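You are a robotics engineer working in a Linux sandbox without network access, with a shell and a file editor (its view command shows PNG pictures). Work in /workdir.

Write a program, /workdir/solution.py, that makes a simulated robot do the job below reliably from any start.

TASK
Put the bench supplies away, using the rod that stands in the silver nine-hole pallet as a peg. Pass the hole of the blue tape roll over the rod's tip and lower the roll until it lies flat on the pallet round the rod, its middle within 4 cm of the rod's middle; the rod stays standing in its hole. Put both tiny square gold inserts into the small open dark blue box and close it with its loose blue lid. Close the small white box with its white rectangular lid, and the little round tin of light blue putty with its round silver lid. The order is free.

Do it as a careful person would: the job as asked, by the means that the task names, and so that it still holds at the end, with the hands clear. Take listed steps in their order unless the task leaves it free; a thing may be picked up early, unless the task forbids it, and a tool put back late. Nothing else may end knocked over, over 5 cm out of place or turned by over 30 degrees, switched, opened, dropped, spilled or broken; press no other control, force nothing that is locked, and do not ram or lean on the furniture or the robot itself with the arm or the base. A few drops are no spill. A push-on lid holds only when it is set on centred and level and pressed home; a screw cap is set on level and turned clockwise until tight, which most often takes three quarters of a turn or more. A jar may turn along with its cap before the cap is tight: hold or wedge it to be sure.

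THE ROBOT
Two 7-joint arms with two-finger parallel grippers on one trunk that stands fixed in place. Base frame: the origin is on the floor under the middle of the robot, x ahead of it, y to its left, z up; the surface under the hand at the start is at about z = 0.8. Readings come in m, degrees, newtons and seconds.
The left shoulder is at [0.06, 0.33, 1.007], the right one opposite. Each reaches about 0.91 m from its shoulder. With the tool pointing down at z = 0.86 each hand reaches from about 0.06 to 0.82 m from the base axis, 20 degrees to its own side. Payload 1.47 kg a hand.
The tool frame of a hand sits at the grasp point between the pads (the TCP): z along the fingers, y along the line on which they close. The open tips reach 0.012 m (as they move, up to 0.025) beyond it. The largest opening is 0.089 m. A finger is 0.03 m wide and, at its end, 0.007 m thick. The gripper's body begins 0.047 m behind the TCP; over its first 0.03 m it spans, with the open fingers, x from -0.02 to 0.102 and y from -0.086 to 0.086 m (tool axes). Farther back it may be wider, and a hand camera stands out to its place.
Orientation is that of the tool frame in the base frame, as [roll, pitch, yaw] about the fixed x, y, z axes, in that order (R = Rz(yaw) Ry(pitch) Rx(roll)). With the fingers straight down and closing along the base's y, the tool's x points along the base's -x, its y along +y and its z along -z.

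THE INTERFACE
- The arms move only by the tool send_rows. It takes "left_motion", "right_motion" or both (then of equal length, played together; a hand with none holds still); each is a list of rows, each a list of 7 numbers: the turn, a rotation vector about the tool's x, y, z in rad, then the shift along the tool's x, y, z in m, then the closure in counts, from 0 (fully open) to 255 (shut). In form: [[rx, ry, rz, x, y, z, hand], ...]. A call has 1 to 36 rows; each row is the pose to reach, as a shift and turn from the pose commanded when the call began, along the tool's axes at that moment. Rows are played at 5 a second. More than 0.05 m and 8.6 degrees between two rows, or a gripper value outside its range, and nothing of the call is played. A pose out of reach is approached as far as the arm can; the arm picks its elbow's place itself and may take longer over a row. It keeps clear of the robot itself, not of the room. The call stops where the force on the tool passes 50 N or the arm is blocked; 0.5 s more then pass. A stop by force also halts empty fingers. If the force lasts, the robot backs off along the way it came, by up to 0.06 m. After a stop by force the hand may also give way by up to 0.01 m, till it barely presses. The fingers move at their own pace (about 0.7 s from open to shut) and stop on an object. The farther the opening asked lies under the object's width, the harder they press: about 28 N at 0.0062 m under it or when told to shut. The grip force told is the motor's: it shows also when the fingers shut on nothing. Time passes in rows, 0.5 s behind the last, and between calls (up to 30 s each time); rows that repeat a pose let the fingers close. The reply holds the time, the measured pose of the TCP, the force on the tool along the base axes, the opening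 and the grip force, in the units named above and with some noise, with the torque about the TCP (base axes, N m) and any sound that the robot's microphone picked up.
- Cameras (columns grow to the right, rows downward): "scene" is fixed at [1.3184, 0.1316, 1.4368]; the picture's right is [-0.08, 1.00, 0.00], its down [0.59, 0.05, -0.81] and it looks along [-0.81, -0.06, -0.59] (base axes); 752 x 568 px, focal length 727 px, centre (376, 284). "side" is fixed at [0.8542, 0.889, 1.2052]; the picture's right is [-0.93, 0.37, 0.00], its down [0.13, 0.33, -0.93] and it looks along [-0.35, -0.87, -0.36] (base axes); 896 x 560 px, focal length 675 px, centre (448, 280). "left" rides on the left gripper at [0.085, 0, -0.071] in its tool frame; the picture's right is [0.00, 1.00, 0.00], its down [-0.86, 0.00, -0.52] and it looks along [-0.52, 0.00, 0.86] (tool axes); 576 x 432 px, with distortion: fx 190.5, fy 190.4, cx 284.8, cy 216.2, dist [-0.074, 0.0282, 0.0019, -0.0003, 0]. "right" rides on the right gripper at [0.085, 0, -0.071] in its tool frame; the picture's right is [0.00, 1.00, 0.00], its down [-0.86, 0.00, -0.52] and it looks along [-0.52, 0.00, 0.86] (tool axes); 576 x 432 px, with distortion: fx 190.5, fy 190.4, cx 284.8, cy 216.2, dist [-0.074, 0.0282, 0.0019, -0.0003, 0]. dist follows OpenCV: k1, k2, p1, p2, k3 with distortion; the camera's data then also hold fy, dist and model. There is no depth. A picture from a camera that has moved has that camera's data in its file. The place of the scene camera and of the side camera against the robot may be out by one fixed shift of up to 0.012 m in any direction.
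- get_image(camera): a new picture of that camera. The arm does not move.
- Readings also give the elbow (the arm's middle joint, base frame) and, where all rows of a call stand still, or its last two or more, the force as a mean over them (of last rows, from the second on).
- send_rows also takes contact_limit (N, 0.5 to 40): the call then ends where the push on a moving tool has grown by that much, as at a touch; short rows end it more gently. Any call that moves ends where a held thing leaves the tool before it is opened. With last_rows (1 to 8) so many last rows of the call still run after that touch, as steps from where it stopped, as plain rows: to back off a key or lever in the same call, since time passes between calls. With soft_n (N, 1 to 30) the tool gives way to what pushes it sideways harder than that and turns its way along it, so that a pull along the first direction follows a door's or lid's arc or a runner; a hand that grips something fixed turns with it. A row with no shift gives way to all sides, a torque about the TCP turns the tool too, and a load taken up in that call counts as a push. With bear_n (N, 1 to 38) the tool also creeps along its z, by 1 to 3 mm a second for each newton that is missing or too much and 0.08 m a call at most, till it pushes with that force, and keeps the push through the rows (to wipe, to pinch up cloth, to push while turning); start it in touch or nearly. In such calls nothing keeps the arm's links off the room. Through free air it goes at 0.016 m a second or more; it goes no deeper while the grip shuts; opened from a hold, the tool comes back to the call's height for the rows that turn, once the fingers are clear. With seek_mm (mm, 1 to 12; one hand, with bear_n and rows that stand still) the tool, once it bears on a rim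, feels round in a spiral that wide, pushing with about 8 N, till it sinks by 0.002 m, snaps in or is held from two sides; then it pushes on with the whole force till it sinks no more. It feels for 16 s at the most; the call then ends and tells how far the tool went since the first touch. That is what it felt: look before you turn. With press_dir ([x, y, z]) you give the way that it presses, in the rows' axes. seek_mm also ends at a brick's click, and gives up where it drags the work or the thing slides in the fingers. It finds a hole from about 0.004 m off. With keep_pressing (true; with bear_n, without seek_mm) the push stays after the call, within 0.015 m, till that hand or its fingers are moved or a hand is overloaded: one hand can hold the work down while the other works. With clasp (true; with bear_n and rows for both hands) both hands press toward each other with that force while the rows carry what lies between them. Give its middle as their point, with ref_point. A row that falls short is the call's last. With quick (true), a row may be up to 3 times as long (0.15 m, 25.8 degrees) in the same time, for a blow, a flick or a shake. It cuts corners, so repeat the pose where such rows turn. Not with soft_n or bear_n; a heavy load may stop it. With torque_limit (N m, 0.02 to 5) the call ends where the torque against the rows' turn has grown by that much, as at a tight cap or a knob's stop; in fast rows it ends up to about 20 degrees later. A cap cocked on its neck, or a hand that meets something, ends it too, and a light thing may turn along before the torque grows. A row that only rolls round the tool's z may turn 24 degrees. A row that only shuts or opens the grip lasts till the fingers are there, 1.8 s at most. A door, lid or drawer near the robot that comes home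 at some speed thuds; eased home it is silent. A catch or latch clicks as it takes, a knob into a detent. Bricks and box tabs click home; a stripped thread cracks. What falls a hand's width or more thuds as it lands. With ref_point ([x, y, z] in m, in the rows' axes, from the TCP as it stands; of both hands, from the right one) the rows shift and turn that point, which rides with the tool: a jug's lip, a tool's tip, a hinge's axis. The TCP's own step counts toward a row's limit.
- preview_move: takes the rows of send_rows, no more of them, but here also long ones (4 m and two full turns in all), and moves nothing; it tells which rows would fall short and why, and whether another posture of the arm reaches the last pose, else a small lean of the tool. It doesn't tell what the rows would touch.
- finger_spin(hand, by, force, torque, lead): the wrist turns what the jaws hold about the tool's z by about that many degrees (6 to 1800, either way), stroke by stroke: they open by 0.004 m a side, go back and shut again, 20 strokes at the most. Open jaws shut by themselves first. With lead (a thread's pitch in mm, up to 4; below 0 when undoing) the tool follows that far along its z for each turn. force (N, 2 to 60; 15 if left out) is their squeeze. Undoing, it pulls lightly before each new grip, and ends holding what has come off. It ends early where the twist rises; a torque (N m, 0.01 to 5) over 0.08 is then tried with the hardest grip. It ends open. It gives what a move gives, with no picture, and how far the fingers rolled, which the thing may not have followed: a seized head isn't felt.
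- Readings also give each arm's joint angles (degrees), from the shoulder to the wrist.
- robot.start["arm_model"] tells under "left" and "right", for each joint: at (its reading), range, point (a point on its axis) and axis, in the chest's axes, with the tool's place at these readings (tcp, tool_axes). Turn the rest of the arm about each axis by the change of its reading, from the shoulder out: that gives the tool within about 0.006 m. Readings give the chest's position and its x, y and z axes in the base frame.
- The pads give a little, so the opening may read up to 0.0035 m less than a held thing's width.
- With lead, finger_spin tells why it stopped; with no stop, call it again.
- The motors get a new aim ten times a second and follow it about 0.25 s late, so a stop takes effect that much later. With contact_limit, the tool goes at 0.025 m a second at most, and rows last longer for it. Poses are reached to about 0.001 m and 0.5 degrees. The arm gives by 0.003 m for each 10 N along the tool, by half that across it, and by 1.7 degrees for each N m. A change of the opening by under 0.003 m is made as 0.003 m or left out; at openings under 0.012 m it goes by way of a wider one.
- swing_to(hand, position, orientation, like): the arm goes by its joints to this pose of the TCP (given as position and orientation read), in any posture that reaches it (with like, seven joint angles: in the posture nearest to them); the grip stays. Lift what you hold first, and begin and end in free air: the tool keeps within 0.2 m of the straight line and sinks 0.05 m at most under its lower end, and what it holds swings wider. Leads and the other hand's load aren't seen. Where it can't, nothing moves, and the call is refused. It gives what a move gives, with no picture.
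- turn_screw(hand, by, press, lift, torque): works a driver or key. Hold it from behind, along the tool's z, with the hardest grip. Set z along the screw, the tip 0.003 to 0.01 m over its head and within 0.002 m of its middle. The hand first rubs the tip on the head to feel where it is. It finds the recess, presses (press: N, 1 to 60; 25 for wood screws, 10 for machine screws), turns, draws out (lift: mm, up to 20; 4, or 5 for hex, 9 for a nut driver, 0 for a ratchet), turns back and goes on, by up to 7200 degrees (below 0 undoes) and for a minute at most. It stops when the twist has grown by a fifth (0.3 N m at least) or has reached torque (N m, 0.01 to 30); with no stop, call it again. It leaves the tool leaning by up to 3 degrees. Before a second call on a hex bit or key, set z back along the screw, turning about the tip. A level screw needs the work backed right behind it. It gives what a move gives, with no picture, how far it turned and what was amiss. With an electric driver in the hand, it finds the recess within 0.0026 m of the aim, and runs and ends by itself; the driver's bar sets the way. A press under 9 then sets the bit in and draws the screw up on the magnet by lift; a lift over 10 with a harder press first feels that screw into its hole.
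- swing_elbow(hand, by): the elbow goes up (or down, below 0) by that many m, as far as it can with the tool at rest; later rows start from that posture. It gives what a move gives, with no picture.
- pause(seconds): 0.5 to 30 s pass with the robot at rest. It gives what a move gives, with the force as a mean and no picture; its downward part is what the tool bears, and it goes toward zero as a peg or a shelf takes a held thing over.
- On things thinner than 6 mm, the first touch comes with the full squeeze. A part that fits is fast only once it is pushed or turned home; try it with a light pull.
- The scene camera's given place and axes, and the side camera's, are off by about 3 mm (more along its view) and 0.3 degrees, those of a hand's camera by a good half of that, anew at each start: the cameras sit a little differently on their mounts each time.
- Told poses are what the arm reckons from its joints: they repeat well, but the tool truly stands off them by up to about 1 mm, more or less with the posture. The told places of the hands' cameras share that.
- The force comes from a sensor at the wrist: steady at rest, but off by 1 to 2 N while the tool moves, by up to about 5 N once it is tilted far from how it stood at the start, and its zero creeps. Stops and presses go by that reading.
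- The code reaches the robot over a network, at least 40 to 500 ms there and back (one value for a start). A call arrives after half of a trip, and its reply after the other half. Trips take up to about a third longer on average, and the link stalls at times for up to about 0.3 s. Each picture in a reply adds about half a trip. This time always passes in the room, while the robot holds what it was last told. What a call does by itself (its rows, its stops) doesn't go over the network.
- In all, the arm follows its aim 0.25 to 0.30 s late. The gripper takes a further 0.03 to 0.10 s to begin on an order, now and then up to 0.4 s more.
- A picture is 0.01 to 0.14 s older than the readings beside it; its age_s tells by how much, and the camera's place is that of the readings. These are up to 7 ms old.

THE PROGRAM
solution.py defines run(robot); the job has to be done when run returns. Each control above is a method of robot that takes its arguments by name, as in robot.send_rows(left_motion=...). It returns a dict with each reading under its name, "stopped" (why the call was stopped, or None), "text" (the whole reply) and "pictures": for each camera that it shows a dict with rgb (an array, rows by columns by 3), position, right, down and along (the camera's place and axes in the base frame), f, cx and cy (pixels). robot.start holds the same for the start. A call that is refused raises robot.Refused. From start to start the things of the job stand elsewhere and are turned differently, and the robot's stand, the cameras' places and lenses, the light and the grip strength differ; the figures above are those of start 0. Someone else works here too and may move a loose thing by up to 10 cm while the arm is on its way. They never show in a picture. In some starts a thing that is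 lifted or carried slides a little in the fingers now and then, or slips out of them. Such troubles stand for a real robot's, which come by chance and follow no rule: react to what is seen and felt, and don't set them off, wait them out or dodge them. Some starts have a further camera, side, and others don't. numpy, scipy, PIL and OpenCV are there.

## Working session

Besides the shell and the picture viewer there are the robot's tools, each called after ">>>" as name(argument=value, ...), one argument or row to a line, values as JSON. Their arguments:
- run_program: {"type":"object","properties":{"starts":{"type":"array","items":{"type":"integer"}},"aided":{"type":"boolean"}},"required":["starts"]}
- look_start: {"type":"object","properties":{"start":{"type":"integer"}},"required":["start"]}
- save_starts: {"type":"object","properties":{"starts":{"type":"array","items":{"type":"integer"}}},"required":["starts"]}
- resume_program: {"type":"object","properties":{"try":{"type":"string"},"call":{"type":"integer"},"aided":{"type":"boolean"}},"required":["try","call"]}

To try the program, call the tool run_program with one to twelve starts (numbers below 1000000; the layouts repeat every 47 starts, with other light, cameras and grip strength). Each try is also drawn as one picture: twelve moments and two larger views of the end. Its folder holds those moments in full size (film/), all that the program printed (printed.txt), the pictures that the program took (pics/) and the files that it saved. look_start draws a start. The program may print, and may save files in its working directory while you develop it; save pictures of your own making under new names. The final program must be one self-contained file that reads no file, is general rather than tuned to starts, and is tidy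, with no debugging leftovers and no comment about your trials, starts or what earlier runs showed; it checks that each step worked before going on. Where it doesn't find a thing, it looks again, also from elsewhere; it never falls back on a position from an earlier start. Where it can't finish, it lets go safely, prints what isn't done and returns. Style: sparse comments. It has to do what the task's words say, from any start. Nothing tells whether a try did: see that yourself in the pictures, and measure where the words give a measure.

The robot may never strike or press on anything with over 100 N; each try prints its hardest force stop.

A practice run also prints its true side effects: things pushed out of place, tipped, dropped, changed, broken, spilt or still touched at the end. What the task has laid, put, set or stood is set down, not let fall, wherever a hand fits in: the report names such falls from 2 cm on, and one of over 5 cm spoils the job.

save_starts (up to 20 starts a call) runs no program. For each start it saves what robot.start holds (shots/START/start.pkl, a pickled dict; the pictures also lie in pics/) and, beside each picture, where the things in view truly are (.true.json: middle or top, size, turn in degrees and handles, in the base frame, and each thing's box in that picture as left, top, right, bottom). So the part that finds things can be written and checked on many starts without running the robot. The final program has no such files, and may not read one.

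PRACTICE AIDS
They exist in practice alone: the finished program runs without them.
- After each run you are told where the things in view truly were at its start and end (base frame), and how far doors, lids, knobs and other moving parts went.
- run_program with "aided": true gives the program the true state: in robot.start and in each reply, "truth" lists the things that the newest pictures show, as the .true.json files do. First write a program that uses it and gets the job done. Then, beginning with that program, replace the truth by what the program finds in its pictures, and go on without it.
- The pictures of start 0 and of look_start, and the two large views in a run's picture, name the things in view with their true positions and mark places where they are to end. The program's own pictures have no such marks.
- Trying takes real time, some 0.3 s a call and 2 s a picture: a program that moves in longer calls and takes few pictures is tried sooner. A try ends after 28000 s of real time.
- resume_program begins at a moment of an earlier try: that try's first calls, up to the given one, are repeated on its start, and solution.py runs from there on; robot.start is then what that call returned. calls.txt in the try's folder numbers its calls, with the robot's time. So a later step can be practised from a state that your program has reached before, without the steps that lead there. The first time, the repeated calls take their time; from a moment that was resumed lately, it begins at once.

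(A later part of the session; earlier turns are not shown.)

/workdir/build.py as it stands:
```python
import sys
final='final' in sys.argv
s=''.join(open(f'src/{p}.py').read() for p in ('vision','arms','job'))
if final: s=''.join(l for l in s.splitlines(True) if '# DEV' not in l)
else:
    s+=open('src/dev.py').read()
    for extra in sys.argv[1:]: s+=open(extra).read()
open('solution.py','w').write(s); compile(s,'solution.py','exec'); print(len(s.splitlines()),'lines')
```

```bash
cd /workdir && sed -n 1,420p src/job.py
```

```text
# ---------------------------------------------------------------- holds and places

CRUISE = BENCH + 0.06
RELEASE = 0.009
LEANS = (0, 8, 16, 24, 32, 42, 52)
MOST_LEAN = 58
WAY_WEIGHTS = (0.3, 0.3, 0.6, 1, 2, 3, 3, 3)  # each new look makes a change of plan dearer
TAPE_WALL, TAPE_GRIP = 0.0208, 0.0455  # as the flat pads take it, and how far from the middle
LIDS = {"white lid": ("white box", 0.01), "blue lid": ("blue box", 0.01),
        "tin lid": ("putty tin", 0.0045)}  # what it closes, and how deep it sinks over the rim


@dataclass(frozen=True, eq=False)
class Hold:
    held: Thing   # in the tool frame
    width: float
    spare: float  # from the finger tips down to the thing's underside
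    cost: float

    @property
    def opening(self):
        return self.width + (0.011 if self.held.kind is INSERT else 0.016)


@lru_cache(maxsize=None)
def holds(kind):
    """Ways to have a level thing between the finger tips."""
    spares = [kind.size[2] * (0.2 if kind.size[2] > 0.01 else 0.1)]
    if kind is TAPE:
        grips, spares = [(TAPE_WALL, 0, 0, side * TAPE_GRIP) for side in (1, -1)], [0.005, 0.011]
    elif kind is INSERT:
        grips = [(kind.size[0], 0, ahead, 0) for ahead in (0, 0.008, -0.008, 0.012, -0.012)]
    else:
        grips = [(kind.size[0], 90, 0, 0), (kind.size[1], 0, 0, 0)][:2 if kind.period else 1]
    ways = []
    for (width, yaw, ahead, beside), spare, lean in product(grips, spares, LEANS):
        pose = Pose(np.zeros(3), 0, lean)
        pad = pose.to_room(np.array(list(product(
            np.linspace(-0.015, 0.015, 61), [0], finger_reach(width) - np.linspace(0, 0.03, 61)))))
        lowest = pad[:, 2].min()
        centre = pad[pad[:, 2] < lowest + kind.size[2] - spare, 0].mean()
        thing = Thing.resting(kind, (centre + ahead, beside), yaw, lowest - spare)
        if not (ahead and lean):
            cost = (lean / 30) ** 2 + 50 * abs(ahead) + 10 * width + 150 * spare
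            ways.append(Hold(pose.take(thing), width, spare, cost))
    return ways


def levelling_lean(held):
    return np.degrees(np.arctan2(held.axes[0, 2], -held.axes[2, 2]))


def level_poses(arm, held, goal, askew=0):
    """Tool poses that have the held thing level, and placed and turned like the goal."""
    lean = levelling_lean(held)
    period = held.kind.period or 20
    heading = goal.yaw + askew - bearing(tool_axes(0, lean) @ held.axes[:, 0])
    heading = nearest_angle(heading if held.kind.period else 0, arm.azimuth(goal.middle), period)
    count = 180 // period
    return [Pose.bringing(held.middle, goal.middle, heading + k * period, lean)
            for k in range(-count, count + 1)]


def grasp_options(thing, arm, held):
    askew = (0, 14, -14, 28, -28, 40, -40) if thing.kind is INSERT else (0,)
    return [((turn / 20) ** 2, pose) for turn in askew
            for pose in level_poses(arm, held, thing, turn)]


def tilted_options(thing, arm, turn, width):
    """Grips along a nearly level line of the thing, the cheaper the better they can level it."""
    across, along, _ = (thing.axes @ spin(turn)).T
    heading = nearest_angle(bearing(across) + 90, arm.azimuth(thing.middle))
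    if thing.kind is TAPE:
        spots = [(0, side * TAPE_GRIP * across) for side in (1, -1)]
    else:
        length = sum(thing.kind.size[:2]) - width if thing.kind.period else 0
        spots = [(20 * share ** 2, share * length * along) for share in (0, 0.2, -0.2)]
    for (cost, spot), lean in product(spots, (*range(-36, 50, 12), MOST_LEAN)):
        pad = np.array([-0.01 * np.sin(np.radians(lean)), 0, finger_reach(width) - 0.008])
        pose = Pose.bringing(pad, thing.middle + spot, heading, lean)
        held = pose.take(thing)
        cost += (across[2] / 0.1) ** 2 + (lean / 50) ** 2 + (levelling_lean(held) / 25) ** 2
        cost += 200 * (0.05 - held.middle[2]) * (thing.tilt > 120)
        lowest = pose.to_room(gripper_points(width))[:, 2].min()
        yield cost, pose.lifted(max(thing.bottom + 0.001 - lowest, 0))


def laying_lean(held):
    """An overturned lid is stood on edge, or if it is round, tilted so that it tips over."""
    lean = levelling_lean(held)
    return np.clip(lean + 90 if lean < -100 and held.kind.period else lean, -54, MOST_LEAN)


def touch_options(lid, arm):
    tip, top = np.array([-0.015, 0, finger_reach(0)]), np.r_[lid.middle[:2], lid.top]
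    return [((lean / 30) ** 2, Pose.bringing(tip, top, arm.azimuth(top) + twist, lean))
            for lean, twist in product((20, 32, 45), range(-90, 91, 30))]


def lid_options(box, arm, held):
    goal = Thing.resting(held.kind, box.middle, box.yaw, box.top)
    return [(0, pose) for pose in level_poses(arm, held, goal)]


def insert_options(box, arm, held):
    """Over the middle of the box, with the finger tips as deep in its mouth as they fit."""
    options, fingers = [], gripper_points(0.022)
    first = nearest_angle(box.yaw, arm.azimuth(box.middle), 30)
    for turn, lean in product(range(-90, 91, 30), LEANS):
        pose = Pose.bringing(held.middle, box.middle, first + turn, lean)
        points = pose.to_room(np.r_[fingers, held.corners])
        pose = pose.lifted(lift_needed(points, [box], 0.002, over=0.001))
        fall = pose.to_room(held.middle)[2] - held.kind.size[2] / 2 - box.bottom - box.kind.wall
        if fall < 0.048:
            options.append((ramp(fall, 0.038, 0.048) ** 2 * 2, pose))
    return options


def tape_options(pallet, rod, arm, held):
    """Round the rod, and set in from it toward the middle of the pallet."""
    inward, options = bearing(pallet.middle - rod.middle), []
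    for turn in (0, 40, -40, 72, -72):
        place = rod.middle + spin(inward + turn)[:, 0] * (0.013 + 0.005 * abs(turn) / 72)
        goal = Thing.resting(TAPE, place, on=pallet.top)
        options += [((turn / 100) ** 2, pose) for pose in level_poses(arm, held, goal)]
    return options


# ---------------------------------------------------------------- the job

SURVEY = np.array([(0.5, -0.28), (0.7, -0.28), (0.7, -0.06), (0.7, 0.16), (0.5, 0.16), (0.5, -0.06)])


def mistakable(found, known):
    """Whether a sighting is rather a part of a known thing, or lies inside the blue box."""
    if found.kind is INSERT and known.kind is BLUE_BOX:
        return apart(found.middle, known.middle) < 0.02
    return (found.kind.tint == known.kind.tint and known.top > found.bottom + 0.003
            and apart(found.middle, known.middle) < 0.4 * (found.kind.size[0] + known.kind.size[0]))


class Job:
    def __init__(self, robot):
        self.robot = robot
        readings = dict(robot.start)
        self.arms = [Arm(robot, readings, name) for name in ("right", "left")]
        self.things = {}
        self.rod_offset = None
        self.area = None
        self.survey_shifts = [(0, 0), (0.1, 0.12), (-0.05, -0.04), (0.14, 0)] * 2
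        self.known_bench = []
        self.blocked = []
        self.carried = {}  # each thing that has been in a hand, as it was when it left it
        self.gold = 0
        self.put_away = set()

    @property
    def rods(self):
        """The rod, or as long as its hole isn't known, one for every hole."""
        rods = [rod_in(self.things["pallet"], hole) for hole in HOLES if "pallet" in self.things]
        if not rods or self.rod_offset is None:
            return rods
        place = self.things["pallet"].middle + self.rod_offset
        return [min(rods, key=lambda rod: apart(rod.middle, place))]

    def obstacles(self, *but):
        return [thing for name, thing in self.things.items() if name not in but] + self.rods

    def inland(self, point):
        """How far the point lies inside the part of the bench where things have been seen."""
        return cv2.pointPolygonTest(cv2.convexHull(np.float32(self.known_bench)), point[:2], True)

    # -------------------------------------------- getting about

    def clear_of_things(self, arm, pose, floor=BENCH, margin=0.015):
        points = pose.to_room(arm.body())
        return pose.lifted(max(0, lift_needed(points, self.obstacles(), margin, floor, 0.01)))

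    def route(self, arm, goal):
        arm.keep_elbow_up()
        way = [arm.pose, *arm.pose.steps_to(goal, 0.025)]
        far = not arm.pose.near(goal, 0.06, 20)
        points = np.array([pose.to_room(arm.body(0.025)) for pose in way])
        lift = lift_needed(points, self.obstacles(), 0.025 if far else 0.012,
                           CRUISE if far else BENCH, 0.015 if far else 0.008)
        straight = np.array([pose.position[2] for pose in way])
        heights = ndimage.grey_dilation(straight + np.maximum(lift, 0),
                                        structure=np.array([-0.06, -0.03, 0, 0, 0, -0.03, -0.06]))
        over = [pose.lifted(by) for pose, by in zip(way, heights - straight)]
        arm.follow([*over, goal] if lift.max() > 0 else [goal])

    def rest(self, arm):
        if not arm.pose.near(arm.rest, 0.02, 10):
            if arm.pose.position[2] < 1.04:
                way = np.linspace(arm.pose.numbers, arm.rest.numbers, 3)[1]
                self.route(arm, Pose(np.r_[way[:2], 1.08], *way[3:]))
            arm.swing_to_rest()

    def travel(self, arm, goal):
        for other in self.arms:
            if other is not arm:
                self.rest(other)
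        self.route(arm, goal)

    # -------------------------------------------- finding things

    def nearest_arm(self, point):
        return min(self.arms, key=lambda arm: apart(arm.shoulder, point))

    def view_from_above(self, arm, point, twist=0, height=1.075):
        eye = self.area @ np.maximum(np.r_[point[:2], height] @ self.area, (0.4, -1, 0))
        for _ in range(80):
            pose = Pose.bringing(CAMERA, eye, arm.azimuth(eye) + twist, 0 if twist else 20)
            if arm.stretch(pose) > 0.61:
                eye[:2] += 0.02 * (arm.shoulder - eye)[:2]
            elif apart(pose.wrist, arm.shoulder) < 0.24:
                eye[:2] -= 0.02 * (arm.shoulder - eye)[:2]
            elif arm.overhang(pose) > 3:
                eye = arm.shoulder + spin(1) @ (eye - arm.shoulder)
        self.travel(arm, self.clear_of_things(arm, pose))
        return arm.look()

    def fixed_views(self):
        return [View(self.robot.get_image(camera=camera)["pictures"][camera])
                for camera in ("scene", "side") if camera in self.robot.start["pictures"]]

    def distinct(self, name, sighting):
        return not any(mistakable(sighting, thing) for thing in self.obstacles(name))

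    def seated(self, name, lid):
        box = name in LIDS and self.things.get(LIDS[name][0])
        return bool(box and apart(lid.middle, box.middle) < 0.005 and lid.tilt < 15
                    and lid.bottom < box.top - 0.003 < lid.top)

    def candidates(self, name, views, centre, radius, on=BENCH):
        views = [view.without(self.obstacles(name), on) for view in views]
        return search(Thing.resting(KINDS[name], centre, on=on), views, radius)

    def recognise(self, name, views, centre, radius, on=BENCH):
        """Note the thing's place if a hand's view plainly shows it within the radius."""
        for guess in self.candidates(name, views, centre, radius, on):
            found = confirm(guess, views, 0.8)
            if found and self.distinct(name, found):
                self.things[name] = found
                return True
        return False

    def locate_area(self, views):
        guesses = [guess.middle for kind in KINDS.values() if kind is not INSERT
                   for guess in search(Thing.resting(kind, (0.45, 0)), views, 0.75, 3)[:1]]
        self.area = spin(np.clip(bearing(np.median(guesses or [UP], axis=0)), -50, 50))
        for arm in self.arms:
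            if arm.azimuth(0.5 * self.area[:, 0]) < 22:
                arm.rightmost = min(0, arm.azimuth(self.area @ (*SURVEY[0], 0)))

    def survey(self):
        """Look over the whole bench, from other places each time, for all that isn't known."""
        if not self.survey_shifts:
            return
        for arm in self.arms:
            arm.opening = GAPS[-1]
            self.rest(arm)
        views = self.fixed_views()
        if self.area is None:
            self.locate_area(views + [arm.look() for arm in self.arms])
        spots = (SURVEY + self.survey_shifts.pop(0)) @ self.area[:2, :2].T
        for arm in self.arms:
            mine = [spot for spot in spots if self.nearest_arm(spot) is arm]
            views += [self.view_from_above(arm, spot) for spot in mine]
            if mine:
                middle = (np.mean(mine, axis=0) + 0.45 * self.area[:2, 0]) / 2
                views += [self.view_from_above(arm, middle, twist) for twist in (70, -70)]
        centre = 0.6 * self.area[:, 0]
        wanted = [name for name in KINDS if name not in {*self.things, *self.put_away}]
        for name in [name for name in wanted if not self.recognise(name, views, centre, 0.7)]:
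            note("MISSING at first", name)  # DEV
            for guess in self.candidates(name, views, centre, 0.65)[:2]:
                if self.look_around(name, self.nearest_arm(guess.middle), guess.middle):
                    break
        self.adjust(views)
        note_things(self, "survey")  # DEV

    def adjust(self, views):
        """Calibrate the hands' cameras on the things, and tell the rod's hole and the free room."""
        marks = [thing for thing in self.things.values() if thing.flat_on_bench]
        for arm in self.arms:
            calibrate(arm.mount, marks, [view for view in views if view.mount is arm.mount])
            arm.rightmost = min([arm.rightmost] + [arm.azimuth(mark.middle) for mark in marks])
        for name, thing in self.things.items():
            self.things[name] = confirm(thing, views, 0.8) or thing
        self.known_bench += [thing.middle[:2] for thing in self.things.values()]
        if "pallet" in self.things:
            rod = max(self.rods, key=lambda rod: rod_contrast(rod, views))
            self.rod_offset = rod.middle - self.things["pallet"].middle

    def past_others(self, name, view):
        """The view less all that is taller than the thing, and whether that hides much of it."""
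        thing = self.things[name]
        shown = view.without(self.obstacles(name), thing.top)
        return shown, np.mean(view.shows(thing.corners) - shown.shows(thing.corners)) > 0.3

    def notice(self, view, wanted=None):
        """Bring the things in view up to date; tells whether the wanted one is among them."""
        missed = []
        for name, thing in self.things.items():
            close = apart(thing.middle, view.eye) < 0.2 and view.shows(thing.corners).mean() > 0.8
            if close or name == wanted:
                shown, screened = self.past_others(name, view)
                found = confirm(thing, [shown])
                self.things[name] = found or thing
                if not found and not screened:
                    missed.append(name)
        for name in list(missed):
            thing = self.things[name]
            if self.recognise(name, [view], thing.middle, 0.13, thing.bottom):
                note("moved", name, apart(thing.middle, self.things[name].middle))  # DEV
                missed.remove(name)
        return wanted not in missed

    def watch(self, arm, name):
        """Look until the thing lies still; tells whether it was seen so without moving the hand."""
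        for _ in range(6):
            before = self.things[name]
            if not self.notice(arm.look(), name):
                note("unseen", name)  # DEV
                self.find_again(name, arm)
                break
            if apart(before.middle, self.things[name].middle) < 0.003:
                return True
        return False

    def look_around(self, name, arm, place):
        """Look for a thing from several sides of a place; tells whether it was found."""
        views = []
        for ahead, beside, twist in ((0, 0, 0), (0.04, 0.07, 50), (-0.08, 0, 0), (0.04, -0.07, -50)):
            eye = place + spin(arm.azimuth(place)) @ (ahead, beside, 0)
            views.append(self.view_from_above(arm, eye, twist, 1.04))
            self.notice(views[-1])
            if name not in self.carried and self.recognise(name, views, place, 0.2):
                return True
        if name in self.carried:
            fits = [(merit - 0.3 * self.seated(name, fit), fit)
                    for merit, fit in fallen_fits(KINDS[name], views, place, self.obstacles())
                    if self.distinct(name, fit) or self.seated(name, fit)]
            if fits:
                self.things[name] = max(fits, key=lambda fit: fit[0])[1]
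                note("refound", name, self.things[name].middle, self.things[name].tilt, self.things[name].match)  # DEV
        return name in self.things

    def find_again(self, name, arm):
        if not self.look_around(name, arm, self.things.pop(name).middle):
            raise Trouble(f"the {name} is not to be seen")

    def find(self, *names):
        if not all(name in self.things for name in names):
            self.survey()
        for name in names:
            if name not in self.things:
                raise Trouble(f"the {name} was not found")

    # -------------------------------------------- choosing poses

    def cheapest(self, arm, options, gap, obstacles, way=0.0):
        """The best of the (cost, pose) options for reach, free room and, so weighted, the way."""
        other = next(other for other in self.arms if other is not arm)
        here, body, ranked = arm.pose, gripper_points(round(gap, 3)), []
        for cost, pose in options:
            cost += arm.strain(pose)
            cost += way * (apart(here.position, pose.position) > 0.08 or not here.near(pose, 1, 6))
            cost += 4 * ramp(apart(pose.position, other.rest.position), 0.28, 0.14) ** 2
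            cost += 3 * sum(pose.near(failed, 0.004, 10) for failed in self.blocked)
            ranked.append((cost, pose))
        best = (np.inf, None)
        for cost, pose in sorted(ranked, key=lambda option: option[0]):
            if cost >= best[0]:
                break
            points = pose.to_room(body)
            near = [thing for thing in obstacles if apart(thing.middle, pose.position) < 0.4]
            room = clearance(points, near)
            rise = lift_needed(points, near, 0.02, CRUISE, 0.015)
            cost += 5 * ramp(room, 0.014, 0) ** 2 + 0.3 * arm.strain(pose.lifted(max(rise, 0.02)), 0.655)
            if room > 0.002 and cost < best[0]:
                best = (cost, pose)
        return best

    def choose_grasp(self, name, target, places, way):
        """The arm, hold and pose that serve best both for taking the thing and for placing it."""
        thing, grasps, best = self.things[name], [], (np.inf, None)
        for arm, hold in product(self.arms, holds(KINDS[name])):
            cost, pose = self.cheapest(arm, grasp_options(thing, arm, hold.held), hold.opening,
                                       self.obstacles(name), way)
            grasps.append((cost + hold.cost, arm, hold, pose))
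        for cost, arm, hold, pose in sorted(grasps, key=lambda grasp: grasp[0]):
            if cost >= best[0]:
                break
            cost += self.cheapest(arm, places(arm, hold.held), hold.width + RELEASE,
                                  self.obstacles(name, target))[0]
            if cost < best[0]:
                best = (cost, (arm, hold, pose))
        return best[1]

    def bench_options(self, toward, arm, held):
        """Free places on the bench, the nearer to a point the better."""
        grid = np.mgrid[-0.2:0.21:0.04, -0.2:0.21:0.04].reshape(2, -1).T + toward[:2]
        free = [spot for spot in raised(grid, BENCH)
                if self.inland(spot) > 0.02
                and all(apart(spot, thing.middle) > 0.7 * (thing.kind.size[1] + held.kind.size[1])
                        for thing in self.things.values())]
        lean, body = laying_lean(held), gripper_points(0.04, 0.025)
        for spot in sorted(free, key=lambda spot: apart(spot, toward))[:16]:
            for twist in range(-90, 91, 45):
                pose = Pose.bringing(held.middle, spot, arm.azimuth(spot) + twist, lean)
                lowest = pose.to_room(np.r_[body, held.corners])[:, 2].min()
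                yield 20 * apart(spot, toward), pose.lifted(BENCH - lowest)

    # -------------------------------------------- taking and bringing
```

```bash
cd /workdir && sed -n '421,$p' src/job.py
```

```text
    def fetch(self, name, target, places):
        """Take the thing with a hand that can also place it, if need be by way of the other."""
        seen = False
        for way in WAY_WEIGHTS:
            grasp = self.choose_grasp(name, target, places, way)
            if not grasp:
                self.hand_across(name, target)
                seen = False
                continue
            arm, hold, pose = grasp
            arm.opening = hold.opening
            height = 0.045 if arm.stretch(pose.lifted(0.045)) < 0.635 else 0.025
            above = self.clear_of_things(arm, pose.lifted(height))
            if seen and arm.pose.near(above, 0.02, 8):
                note("grasp", name, arm.name, pose.numbers, hold.width, hold.held.middle)  # DEV
                self.route(arm, above)
                self.take(name, arm, hold, pose)
                return arm
            self.travel(arm, above)
            seen = self.watch(arm, name)
        raise Trouble(f"the {name} could not be brought into view")

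    def hand_across(self, name, target):
        ends = [self.things[end].middle for end in (name, target or name)]
        if self.nearest_arm(ends[0]) is self.nearest_arm(ends[1]):
            raise Trouble(f"no hand gets at the {name} and its place")
        between = np.array([0.5, 0.05 * self.nearest_arm(ends[1]).side])
        self.set_down(name, self.fetch(name, None, partial(self.bench_options, between)), between)

    def take(self, name, arm, hold, pose):
        if arm.feel(pose.lifted(0.004)):
            self.give_up(pose, f"something is in the way at the {name}")
        before = self.things[name]
        shown, screened = self.past_others(name, arm.look())
        thing = before if screened else refine(before, [shown])
        note("   close", thing.match, thing.middle - before.middle, screened)  # DEV
        if not screened and (thing.match < 0.45 or apart(thing.middle, before.middle) > 0.005):
            self.give_up(pose, f"the {name} is not between the fingers")
        swing = finger_reach(hold.width) - finger_reach(arm.read("finger_gap"))
        height = hold.spare + swing * np.cos(np.radians(pose.lean))
        pose = pose.shifted((thing.middle - before.middle) * [0.5, 0.5, 0])
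        if arm.feel(pose.lifted(-height - 0.004), 0.001, 2.5):
            note("   touch", arm.pose.position[2] + height - pose.position[2])  # DEV
            pose = pose.lifted(arm.pose.position[2] + height - pose.position[2])
        arm.move(pose, 0.002)
        self.close_on(name, arm, pose, hold.width)
        arm.held = replace(hold.held, middle=np.r_[arm.held.middle[0], hold.held.middle[1:]])

    def close_on(self, name, arm, pose, width):
        arm.grip(0)
        note("   gap", arm.read("finger_gap"), "mount", arm.mount)  # DEV
        if not -0.004 < arm.read("finger_gap") - width < 0.006:
            self.carried[name] = self.things[name]
            self.give_up(pose, f"the fingers did not get the {name}")
        arm.held = arm.pose.take(self.things.pop(name))

    def give_up(self, pose, why):
        self.blocked.append(pose)
        raise Trouble(why)

    def bring(self, arm, target, places, back, up):
        """Carry the load near its place; gives the pose for that as the target is seen now."""
        seen = False
        for way in WAY_WEIGHTS:
            _, pose = self.cheapest(arm, places(arm, arm.held), arm.read("finger_gap") + RELEASE,
                                    self.obstacles(target), way)
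            if not pose:
                raise Trouble(f"this hold does not get at the {target}")
            stand = self.clear_of_things(arm, self.lookout(arm, pose.lifted(up), back))
            if seen and arm.pose.near(stand, 0.015, 8):
                note("place", target, pose.numbers, "held", arm.held.middle, arm.held.match)  # DEV
                note_place(self, arm, target)  # DEV
                return pose
            self.travel(arm, stand)
            seen = self.watch(arm, target)
        raise Trouble(f"the {target} could not be brought into view")

    def lookout(self, arm, pose, back):
        """The pose drawn back, or else aside so that the load stays over the bench."""
        poses = [pose.shifted(-back * spin(pose.heading + turn)[:, 0])
                 for turn in (0, 35, -35, 65, -65, 90, -90)]
        return max(poses, key=lambda pose: min(self.inland(pose.to_room(arm.held.middle)), -0.01))

    def let_go(self, name, arm):
        self.things[name] = self.carried[name] = arm.pose.carry(arm.held)
        self.withdraw(arm)

    def withdraw(self, arm):
        if arm.gripping:
            arm.grip(min(arm.read("finger_gap") + RELEASE, GAPS[-1]))
        arm.move(self.clear_of_things(arm, arm.pose.lifted(0.015), CRUISE), 0.015)

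    def set_down(self, name, arm, toward):
        for _ in range(3):
            _, pose = self.cheapest(arm, self.bench_options(toward, arm, arm.held),
                                    arm.read("finger_gap") + RELEASE, self.obstacles())
            if not pose:
                break
            note("set down", name, pose.numbers, pose.heading - arm.azimuth(pose.position))  # DEV
            self.travel(arm, self.clear_of_things(arm, pose, CRUISE))
            if not arm.feel(pose.lifted(0.01)):
                break
            self.blocked.append(pose)
        self.lower_and_let_go(name, arm)

    def lower_and_let_go(self, name, arm):
        body = arm.body()
        housing = arm.pose.to_room(body[body[:, 2] < -0.05])[:, 2].min()
        room = min(arm.pose.carry(arm.held).bottom + 0.01, housing - 0.003) - BENCH
        arm.feel(arm.pose.lifted(-room), 0.0015)
        self.let_go(name, arm)
        laid = self.things[name]
        self.things[name] = Thing.resting(laid.kind, laid.middle, laid.yaw)

    def recover(self, name):
        """Leave both hands empty and clear, and know where the thing is."""
        for arm in self.arms:
            aside = partial(self.set_down, toward=arm.pose.position)
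            for put_down in (aside, aside, self.lower_and_let_go):
                if arm.held and arm.gripping:
                    with suppress(Trouble, self.robot.Refused):
                        put_down(name, arm)
            if arm.held and not arm.gripping:
                load, arm.held = arm.pose.carry(arm.held), None
                self.things[name] = Thing.resting(load.kind, load.middle, load.yaw)
                self.carried[name] = load
            if not arm.held and not arm.pose.near(arm.rest, 0.02, 10):
                self.withdraw(arm)

    # -------------------------------------------- things that have fallen

    def put_right(self, name):
        """See to it that a thing that has been handled lies flat and the right way up."""
        if name not in self.carried:
            return
        for _ in range(6):
            arm = self.nearest_arm(self.things[name].middle)
            arm.opening = GAPS[-1]
            self.find_again(name, arm)
            thing = self.things[name]
            if self.seated(name, thing):
                return
            overturned = thing.axes[:, 2] @ self.carried[name].axes[:, 2] < 0
            if thing.flat_on_bench:
                overturned = name in LIDS and self.hollow_side_up(name)
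                if not overturned:
                    return
            if overturned:
                self.things[name] = replace(thing, axes=thing.axes * [1, -1, -1])
            self.set_down(name, self.take_tilted(name), thing.middle)
        raise Trouble(f"the {name} does not come to lie flat")

    def hollow_side_up(self, name):
        arm, height = self.touch_top(name)
        self.withdraw(arm)
        return height < -0.0025

    def touch_top(self, name):
        """Set shut fingers on a lid's middle; gives the arm and how far over its top they stop."""
        lid = self.things[name]
        around = [thing for thing in self.obstacles() if apart(thing.middle, lid.middle) > 0.01]
        (_, pose), arm = min(((self.cheapest(arm, touch_options(lid, arm), 0, around), arm)
                              for arm in self.arms), key=lambda choice: choice[0][0])
        if not pose:
            raise Trouble(f"no finger gets at the {name}")
        self.travel(arm, self.clear_of_things(arm, pose.lifted(0.02)))
        arm.grip(0)
        if not arm.feel(pose.lifted(0.005)):
            arm.feel(pose.lifted(-0.006), 0.001)
        note("touch top", name, pose.lean, arm.pose.position[2] - pose.position[2])  # DEV
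        return arm, arm.pose.position[2] - pose.position[2]

    def take_tilted(self, name):
        thing, choices = self.things[name], []
        around = [other for other in self.obstacles(name) if other.top > thing.bottom + 0.004]
        for arm, turn in product(self.arms, range(0, 360, 90 if thing.kind.period else 10)):
            width = TAPE_WALL if thing.kind is TAPE else thing.kind.size[turn // 90 % 2]
            options = tilted_options(thing, arm, turn, width)
            choices.append((*self.cheapest(arm, options, width + RELEASE, around), arm, width))
        _, pose, arm, width = min(choices, key=lambda choice: choice[0])
        if not pose:
            raise Trouble(f"no hand gets at the {name}")
        note("grasp tilted", name, arm.name, pose.numbers, width, thing.tilt, levelling_lean(pose.take(thing)))  # DEV
        arm.opening = width + RELEASE
        back = pose.shifted(-0.04 * pose.axes[:, 2])
        self.travel(arm, self.clear_of_things(arm, back))
        if arm.feel(back) or arm.feel(pose, 0.003) and not arm.pose.near(pose, 0.004, 3):
            self.give_up(pose, f"something is in the way at the {name}")
        self.close_on(name, arm, pose, width)
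        arm.move(self.clear_of_things(arm, pose, CRUISE, 0.6 * thing.kind.size[0]), 0.02)
        return arm

    # -------------------------------------------- the steps

    def put_lid_on(self, name):
        target, depth = LIDS[name]
        self.find(name, target)
        self.put_right(name)
        snapped = not self.seated(name, self.things[name]) and self.lay_lid_on(name, target, depth)
        if not snapped:
            self.press_home(name, self.things[target], depth)
        del self.things[target]
        self.put_away |= {name, target}

    def lay_lid_on(self, name, target, depth):
        """Tells whether the lid was heard to snap home."""
        def places(arm, held):
            return lid_options(self.things[target], arm, held)

        arm = self.fetch(name, target, places)
        for _ in range(4):
            on_rim = self.bring(arm, target, places, 0.06, 0.02)
            self.route(arm, self.clear_of_things(arm, on_rim.lifted(0.02)))
            entered, snapped = self.seat(arm, on_rim, depth)
            if entered:
                self.let_go(name, arm)
                return snapped
            arm.move(arm.pose.lifted(depth + 0.012), 0.005)
            if not arm.held.match:
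                break
        raise Trouble(f"the {name} does not go on")

    def seat(self, arm, on_rim, depth):
        """Lower the lid, feel for the fit and press; tells whether it entered and snapped."""
        def entered():
            note("lid sunk", on_rim.position[2] - arm.pose.position[2])  # DEV
            return on_rim.position[2] - arm.pose.position[2] > 0.4 * depth

        if arm.feel(on_rim.lifted(0.005)) or not arm.feel(on_rim.lifted(-depth - 0.004), 0.001):
            note("lid missed", on_rim.position[2] - arm.pose.position[2])  # DEV
            return False, False
        snapped = not entered() and arm.press(14, seek_mm=3)
        snapped = snapped or entered() and any(arm.press(force) for force in (12, 18))
        return snapped or entered(), snapped

    def press_home(self, name, box, depth):
        """Press the lid's middle with shut fingers, and feel that it lies as low as shut."""
        lid = self.things[name]
        self.things[name] = Thing.resting(lid.kind, lid.middle, lid.yaw, box.top - depth)
        arm, height = self.touch_top(name)
        home = -0.004 < height < 0.8 * depth and (arm.press(28) or height < 0.002)
        note("press home", height, home)  # DEV
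        self.withdraw(arm)
        if height <= -0.004:
            del self.things[name]
        if not home:
            raise Trouble(f"the {name} is not shut")

    def put_insert_in(self, name):
        if name in self.things or name not in self.carried:
            self.lay_insert_in(name)
        self.find("blue box")
        place = self.things["blue box"].middle
        view = self.view_from_above(self.nearest_arm(place), place, height=1.0)
        self.notice(view, "blue box")
        before, self.gold = self.gold, gold_inside(self.things["blue box"], view)
        note("gold", self.gold)  # DEV
        more = self.gold > before + 0.02
        if not self.recognise(name, [view], place, 0.15) and not more:
            self.survey()
        if name in self.things or not more and apart(self.carried[name].middle, place) > 0.06:
            raise Trouble(f"the {name} is not in the box")
        self.put_away.add(name)

    def lay_insert_in(self, name):
        def places(arm, held):
            return insert_options(self.things["blue box"], arm, held)

        self.find(name, "blue box")
        self.put_right(name)
        arm = self.fetch(name, "blue box", places)
        for _ in range(4):
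            pose = self.bring(arm, "blue box", places, 0.015, 0.025)
            self.route(arm, self.clear_of_things(arm, pose.lifted(0.02)))
            arm.feel(pose, 0.002, 2.5)
            box = refine(self.things["blue box"], [arm.look()])
            note("insert", arm.pose.position[2] - pose.position[2], arm.pose.to_room(arm.held.middle) - box.middle, box.match)  # DEV
            if (box.match > 0.5 and arm.pose.near(pose, 0.004, 3)
                    and apart(box.middle, arm.pose.to_room(arm.held.middle)) < 0.004):
                self.let_go(name, arm)
                del self.things[name]
                return
            arm.move(arm.pose.lifted(0.025), 0.01)
        raise Trouble(f"the {name} could not be brought over the box")

    def put_tape_on(self, name):
        def places(arm, held):
            return tape_options(self.things["pallet"], self.rods[0], arm, held)

        self.find(name, "pallet")
        self.put_right(name)
        arm = self.fetch(name, "pallet", places)
        for _ in range(3):
            pose = self.bring(arm, "pallet", places, 0, 0.097)
            arm.move(pose.lifted(0.092))
            if not arm.feel(pose.lifted(0.015)) and arm.feel(pose.lifted(-0.01), 0.0015):
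                break
            note("tape missed", arm.pose.position[2] - pose.position[2])  # DEV
            arm.move(pose.lifted(0.097), 0.015)
        else:
            raise Trouble(f"the {name} does not go over the rod")
        note("tape", arm.pose.position[2] - pose.position[2], "pallet", self.things["pallet"].match)  # DEV
        self.let_go(name, arm)
        place = self.things[name].middle
        self.things[name] = Thing.resting(TAPE, place, on=self.things["pallet"].top)
        if not self.notice(self.view_from_above(arm, place), name):
            self.find_again(name, arm)
        tape = self.things[name]
        if (abs(tape.bottom - self.things["pallet"].top) > 0.005 or tape.tilt > 4
                or apart(tape.middle, self.rods[0].middle) > 0.026):
            raise Trouble(f"the {name} does not lie round the rod")
        self.put_away.add(name)

    def attempt(self, step, name):
        try:
            step(name)
            note("DONE", name)  # DEV
        except (Trouble, self.robot.Refused) as trouble:
            print(f"{name}: {trouble}")
            with suppress(Trouble, self.robot.Refused):
                self.recover(name)


def run(robot):
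    job = Job(robot)
    inserts = {"first insert", "second insert"}
    steps = {"white lid": job.put_lid_on, "tin lid": job.put_lid_on,
             "first insert": job.put_insert_in, "second insert": job.put_insert_in,
             "blue lid": job.put_lid_on, "tape roll": job.put_tape_on}
    for _, name, _ in product(range(3), steps, range(4)):
        if name not in job.put_away and (name != "blue lid" or inserts <= job.put_away):
            job.attempt(steps[name], name)
    for arm in job.arms:
        with suppress(Trouble, robot.Refused):
            job.rest(arm)
    left = [name for name in steps if name not in job.put_away]
    print("Not done: " + ", ".join(left) if left else "All is put away.")
```

```bash
cd /workdir && python3 build.py && cat sq.py && cat ft.py && ls runs | tail -30
```

```text
1606 lines
import sys,glob,re
for d in sorted(glob.glob('runs/%s_start*'%sys.argv[1])):
    o=[]
    for l in open(d+'/notes.txt'):
        w=l.split()
        if len(w)<3: o.append(l.strip()); continue
        n,t=w[0],' '.join(w[2:])
        if t.startswith('INJECT truth'):
            e=w[-1]; tilt=w[-3]
            if e=='None' or float(e)>0.003: o.append(f'{n}:SEE {e} t{tilt} z{w[-5]}')
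            elif tilt!='0': o.append('t'+tilt)
        elif t.startswith('PRINT {') or 'All is put' in t: pass
        elif 'it slipped' in t: o.append(n+':slip')
        elif t.startswith('PRINT'): o.append(n+':'+t.split(':')[-1].replace('the ','')[-44:])
        elif t.startswith('DONE'): o.append('<'+w[3]+'>')
        elif t.startswith('grasp tilted'): o.append('gt%s/%s'%(w[-4].strip(']').split('.')[0],w[-1].split('.')[0]))
        elif t.startswith(('moved','unseen','MISSING','lid missed','tape missed','press home')): o.append(n+':'+t[:26])
        elif 'leant' in t: o.append(n+':LEANT '+t[-14:])
        elif 'out of reach' in t and 'swing_elbow' not in t: o.append(n+':reach')
        elif 'seek_mm' in t: o.append('s')
        elif t.startswith('>>') and 'held thing left' not in t and 'swing_elbow' not in t: o.append(n+':'+t[:90])
        elif t.startswith('refit'): o.append('refit')
        elif t.startswith('end cpu'): o.append(f'end {n} {w[1]}s elbow {w[-1]}')
    print(d[9:],*o)
from rt import *
import re,time
N={'masking tape':'tape roll','aluminium rod pallet':'pallet','insert box':'blue box','label box':'white box','putty tin':'putty tin','putty tin lid':'tin lid','insert box lid':'blue lid','label box lid':'white lid','square carbide insert':'first insert'}
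def cases(pat,only=None):
    for d in sorted(glob.glob('runs/'+pat)):
        L=looks(d); mounts={}; arm=None
        for l in open(d+'/notes.txt'):
            m=re.search(r'grasp .* (left|right) ',l)
            if m: arm=m[1]
            m=re.search(r'mount \[(.*)\]',l)
            if m: mounts[arm]=np.array(list(map(float,m[1].split())))
            m=re.match(r' *(\d+) .*INJECT truth (.*) \[(.*)\] tilt (\S+)',l)
            if m:
                n=int(m[1]); c=np.array(list(map(float,m[3].split())))
                X=[x for x in L if x[0]<=n][-(3 if '014' in d else 4):]
                T={}
                for x in X:
                    for t in x[2].get('truth',[]):
                        if t['name'] in N and np.linalg.norm(t['centre']-c)>0.001: T[t['name'],tuple(np.round(t['centre'],2))]=t
                others=[Thing(KINDS[N[t['name']]],np.array(t['centre']),spin(t['yaw'])) for t in T.values()]
                yield d,n,m[2],c,float(m[4]),[view(d,*x,mount=mounts.get(x[1])) for x in X],others
if __name__=='__main__':
  for d,n,name,c,tilt,views,others in cases(sys.argv[1]):
    t0=time.time()
    kind=KINDS[name]; place=views[0].eye; fits=[]
    fits=[replace(f,match=m) for m,f in fallen_fits(kind,views,place,others) if not any(mistakable(f,o) for o in others)]
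    tt=min(tilt,180-tilt)
    good=lambda f: np.linalg.norm(f.middle-c)<0.004 and abs(min(f.tilt,180-f.tilt)-tt)<8 and (tt>3 or f.tilt<0.1)
    s=lambda F: '%.2f d%.0f z%.0f t%.0f'%(F.match,1000*apart(F.middle,c),1000*(F.middle[2]-c[2]),F.tilt) if F else '-'
    b=lambda F: max(F,key=lambda f:f.match,default=None)
    g=b(filter(good,fits)); w=b(f for f in fits if not good(f))
    if g is None or (w and w.match>g.match-0.08) or tt>3: print(d[-2:],n,name[-6:],'%.3f'%c[2],int(tilt),'| ok',s(b(filter(good,fits))),'| flat',s(b(f for f in fits if not good(f) and f.tilt<0.1)),'| tilt',s(b(f for f in fits if not good(f) and f.tilt>0.1)),'%.0fs'%(time.time()-t0))
011_start11
011_start14
011_start15
011_start17
011_start2
011_start5
011_start7
012_start10
013_start13
013_start24
013_start30
013_start4
013_start58
013_start62
014_start12
014_start16
014_start19
014_start22
015_start19
016_start12
016_start19
017_start20
017_start27
017_start9
018_start66
018_start8
019_start18
019_start21
019_start25
019_start26
```

>>> run_program(
  starts=[15,24,10,30],
  aided=true,
)

```text
start 15: the program ran to its end; ended at 297 s after 175 calls; force stops 0; side effects: none; picture: runs/020_start15/film.png
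truly, at the start (base frame, m): masking tape middle [0.601, -0.106, 0.812], turned 87.0 degrees; aluminium rod pallet middle [0.748, -0.395, 0.833], turned -61.0 degrees; square carbide insert middle [0.797, 0.112, 0.802], turned -3.0 degrees; insert box middle [0.665, 0.22, 0.823], turned 119.0 degrees; square carbide insert middle [0.736, 0.225, 0.802], turned -90.0 degrees; label box middle [0.51, 0.029, 0.822], turned 38.0 degrees; putty tin middle [0.484, -0.199, 0.806], turned 112.0 degrees; insert box lid middle [0.42, 0.129, 0.806], turned 180.0 degrees; putty tin lid middle [0.42, -0.131, 0.803], turned 180.0 degrees; label box lid middle [0.42, -0.001, 0.806], turned 180.0 degrees; felt oiling block middle [0.44, 0.45, 0.812], turned -165.0 degrees; ruby tipped master pin middle [0.43, -0.43, 0.852], turned 180.0 degrees
truly, at the end (base frame, m): masking tape middle [0.705, -0.369, 0.877], turned 8.0 degrees; aluminium rod pallet middle [0.748, -0.395, 0.833], turned -61.0 degrees; square carbide insert middle [0.665, 0.218, 0.809], turned -53.0 degrees; insert box middle [0.667, 0.219, 0.823], turned 119.0 degrees; square carbide insert middle [0.662, 0.221, 0.804], turned -86.0 degrees; label box middle [0.511, 0.028, 0.822], turned 38.0 degrees; putty tin middle [0.486, -0.199, 0.806], turned 115.0 degrees; ruby tipped master pin middle [0.43, -0.43, 0.852], turned 180.0 degrees; master pin stand middle [0.43, -0.43, 0.82], turned 180.0 degrees; machine hatch door middle [0.44, -0.596, 1.366], slid to 0.0 (shut 0.0, open 0.37); felt oiling block middle [0.44, 0.45, 0.812], turned -165.0 degrees; putty tin lid middle [0.486, -0.199, 0.81], turned -175.0 degrees; carbide rod blank middle [0.693, -0.383, 0.894], turned -61.0 degrees; insert box lid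 middle [0.667, 0.219, 0.843], turned 119.0 degrees; chuck jaw middle [0.4, -0.757, 1.145], slid to -0.0 (shut 0.0, open 0.003); label box lid middle [0.511, 0.028, 0.84], turned -142.0 degrees
truly, parts that move: machine hatch door slides from 0 (shut) to 370 (open) mm: 0 at the start, 0 to 0 on the way, 0 at the end; chuck jaw slides from 0 (shut) to 3 (open) mm: -0 at the start, -0 to -0 on the way, -0 at the end; measuring spindle turns from 0 (shut) to 360 (open) degrees: 0 at the start, 0 to 0 on the way, 0 at the end; demagnetiser lid turns from 0 (shut) to 105 (open) degrees: -0 at the start, -0 to -0 on the way, -0 at the end; spare key turns from 0 (shut) to 360 (open) degrees: 0 at the start, 0 to 0 on the way, 0 at the end; log-in key turns from 0 (shut) to 90 (open) degrees: 90 at the start, 90 to 90 on the way, 90 at the end; machine emergency stop slides from 0 (shut) to 6 (open) mm: 0 at the start, 0 to 0 on the way, 0 at the end; measure start button slides from 0 (shut) to 3 (open) mm: -0 at the start, -0 to -0 on the way, -0 at the end
All is put away.

start 24: the program ran to its end; ended at 319 s after 202 calls; force stops 0; side effects: none; picture: runs/020_start24/film.png
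truly, at the start (base frame, m): masking tape middle [0.583, -0.012, 0.812], turned 4.0 degrees; aluminium rod pallet middle [0.643, -0.351, 0.833], turned -51.0 degrees; square carbide insert middle [0.656, 0.252, 0.802], turned -80.0 degrees; insert box middle [0.737, 0.313, 0.823], turned 72.0 degrees; square carbide insert middle [0.749, 0.038, 0.802], turned -32.0 degrees; label box middle [0.552, 0.221, 0.822], turned -8.0 degrees; putty tin middle [0.41, -0.083, 0.806], turned -24.0 degrees; insert box lid middle [0.42, 0.285, 0.806], turned 180.0 degrees; label box lid middle [0.42, 0.155, 0.806], turned 180.0 degrees; putty tin lid middle [0.42, 0.025, 0.803], turned 180.0 degrees; felt oiling block middle [0.44, 0.5, 0.812], turned -165.0 degrees; carbide rod blank middle [0.587, -0.348, 0.894], turned -51.0 degrees; ruby tipped master pin middle [0.43, -0.38, 0.852], turned 180.0 degrees; master pin stand middle [0.43, -0.38, 0.82], turned 180.0 degrees
truly, at the end (base frame, m): masking tape middle [0.596, -0.331, 0.877], turned -92.0 degrees; aluminium rod pallet middle [0.643, -0.351, 0.833], turned -51.0 degrees; square carbide insert middle [0.745, 0.311, 0.804], turned 111.0 degrees; insert box middle [0.737, 0.311, 0.823], turned 73.0 degrees; square carbide insert middle [0.724, 0.316, 0.804], turned -99.0 degrees; label box middle [0.553, 0.22, 0.822], turned -7.0 degrees; putty tin middle [0.411, -0.082, 0.806], turned -27.0 degrees; carbide rod blank middle [0.587, -0.348, 0.894], turned -51.0 degrees; ruby tipped master pin middle [0.43, -0.38, 0.852], turned 180.0 degrees; machine hatch door middle [0.44, -0.546, 1.366], slid to 0.0 (shut 0.0, open 0.37); master pin stand middle [0.43, -0.38, 0.82], turned 180.0 degrees; label box lid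 middle [0.553, 0.22, 0.84], turned 172.0 degrees; felt oiling block middle [0.44, 0.5, 0.812], turned -165.0 degrees; measuring spindle middle [0.4, -0.72, 1.124], turned to 0.0 degrees (shut 0.0, open 360.0); putty tin lid middle [0.411, -0.082, 0.81], turned 176.0 degrees; insert box lid middle [0.737, 0.311, 0.843], turned -107.0 degrees
truly, parts that move: machine hatch door slides from 0 (shut) to 370 (open) mm: 0 at the start, 0 to 0 on the way, 0 at the end; measuring spindle turns from 0 (shut) to 360 (open) degrees: 0 at the start, 0 to 0 on the way, 0 at the end; spare key turns from 0 (shut) to 360 (open) degrees: 0 at the start, 0 to 0 on the way, 0 at the end; log-in key turns from 0 (shut) to 90 (open) degrees: 90 at the start, 90 to 90 on the way, 90 at the end; measure start button slides from 0 (shut) to 3 (open) mm: -0 at the start, -0 to -0 on the way, -0 at the end
tape roll: it slipped from the fingers
All is put away.

start 10: the program ran to its end; ended at 633 s after 417 calls; force stops 0; side effects: none; picture: runs/020_start10/film.png
truly, at the start (base frame, m): masking tape middle [0.515, -0.443, 0.812], turned 25.0 degrees; aluminium rod pallet middle [0.245, -0.64, 0.833], turned -15.0 degrees; square carbide insert middle [0.759, -0.474, 0.802], turned -149.0 degrees; insert box middle [0.564, -0.269, 0.823], turned 63.0 degrees; square carbide insert middle [0.612, -0.38, 0.802], turned 125.0 degrees; label box middle [0.677, -0.366, 0.822], turned 48.0 degrees; putty tin middle [0.441, -0.359, 0.806], turned -94.0 degrees; insert box lid middle [0.528, -0.136, 0.806], turned 135.0 degrees; felt oiling block middle [0.629, -0.064, 0.812], turned 150.0 degrees; putty tin lid middle [0.344, -0.32, 0.803], turned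 135.0 degrees; label box lid middle [0.436, -0.228, 0.806], turned 135.0 degrees; rubber stamp middle [0.742, 0.035, 0.839], turned -145.0 degrees; carbide rod blank middle [0.198, -0.67, 0.894], turned -15.0 degrees
truly, at the end (base frame, m): masking tape middle [0.174, -0.677, 0.877], turned 87.0 degrees; aluminium rod pallet middle [0.217, -0.669, 0.833], turned -27.0 degrees; insert box middle [0.562, -0.266, 0.823], turned 63.0 degrees; label box middle [0.679, -0.366, 0.822], turned 48.0 degrees; putty tin middle [0.443, -0.358, 0.806], turned -94.0 degrees; putty tin lid middle [0.443, -0.358, 0.81], turned 135.0 degrees; insert box lid middle [0.562, -0.266, 0.843], turned 63.0 degrees; label box lid middle [0.679, -0.366, 0.84], turned 48.0 degrees
truly, parts that move: ink pad lid turns from 0 (shut) to 180 (open) degrees: 180 at the start, 180 to 180 on the way, 180 at the end; spare key turns from 0 (shut) to 360 (open) degrees: 0 at the start, 0 to 0 on the way, 0 at the end
tape roll: it slipped from the fingers
tape roll: the pallet is not to be seen
tape roll: something is in the way at the tape roll
tape roll: something is in the way at the tape roll
tape roll: something is in the way at the tape roll
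tape roll: something is in the way at the tape roll
tape roll: something is in the way at the tape roll
tape roll: something is in the way at the tape roll
tape roll: something is in the way at the tape roll
tape roll: something is in the way at the tape roll
All is put away.

start 30: the program ran to its end; ended at 267 s after 161 calls; force stops 0; side effects: none; picture: runs/020_start30/film.png
truly, at the start (base frame, m): masking tape middle [0.556, -0.511, 0.812], turned 134.0 degrees; aluminium rod pallet middle [0.258, -0.651, 0.833], turned -161.0 degrees; square carbide insert middle [0.641, -0.453, 0.802], turned -134.0 degrees; insert box middle [0.572, -0.313, 0.823], turned -2.0 degrees; square carbide insert middle [0.754, -0.478, 0.802], turned 47.0 degrees; label box middle [0.6, -0.177, 0.822], turned 1.0 degrees; putty tin middle [0.375, -0.448, 0.806], turned -51.0 degrees; carbide rod blank middle [0.279, -0.599, 0.894], turned -161.0 degrees; putty tin lid middle [0.339, -0.325, 0.803], turned 135.0 degrees; insert box lid middle [0.523, -0.141, 0.806], turned 135.0 degrees; label box lid middle [0.431, -0.233, 0.806], turned 135.0 degrees; felt oiling block middle [0.629, -0.064, 0.812], turned 150.0 degrees; steel setting block middle [0.629, -0.618, 0.811], turned 135.0 degrees
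truly, at the end (base frame, m): masking tape middle [0.262, -0.596, 0.877], turned 154.0 degrees; aluminium rod pallet middle [0.258, -0.651, 0.833], turned -161.0 degrees; square carbide insert middle [0.56, -0.313, 0.804], turned -92.0 degrees; insert box middle [0.567, -0.316, 0.823], turned -2.0 degrees; square carbide insert middle [0.573, -0.315, 0.804], turned 90.0 degrees; label box middle [0.601, -0.176, 0.822], turned 1.0 degrees; putty tin middle [0.376, -0.449, 0.806], turned -50.0 degrees; insert box lid middle [0.567, -0.316, 0.843], turned 178.0 degrees; putty tin lid middle [0.376, -0.449, 0.81], turned 115.0 degrees; label box lid middle [0.601, -0.176, 0.84], turned -179.0 degrees; carbide rod blank middle [0.279, -0.599, 0.894], turned -161.0 degrees
truly, parts that move: station power selector turns from 0 (shut) to 60 (open) degrees: 60 at the start, 60 to 60 on the way, 60 at the end; ink pad lid turns from 0 (shut) to 180 (open) degrees: 180 at the start, 180 to 180 on the way, 180 at the end; reset button slides from 0 (shut) to 4 (open) mm: -0 at the start, -0 to -0 on the way, -0 at the end; demagnetiser lid turns from 0 (shut) to 105 (open) degrees: -0 at the start, -0 to -0 on the way, -0 at the end
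All is put away.
```

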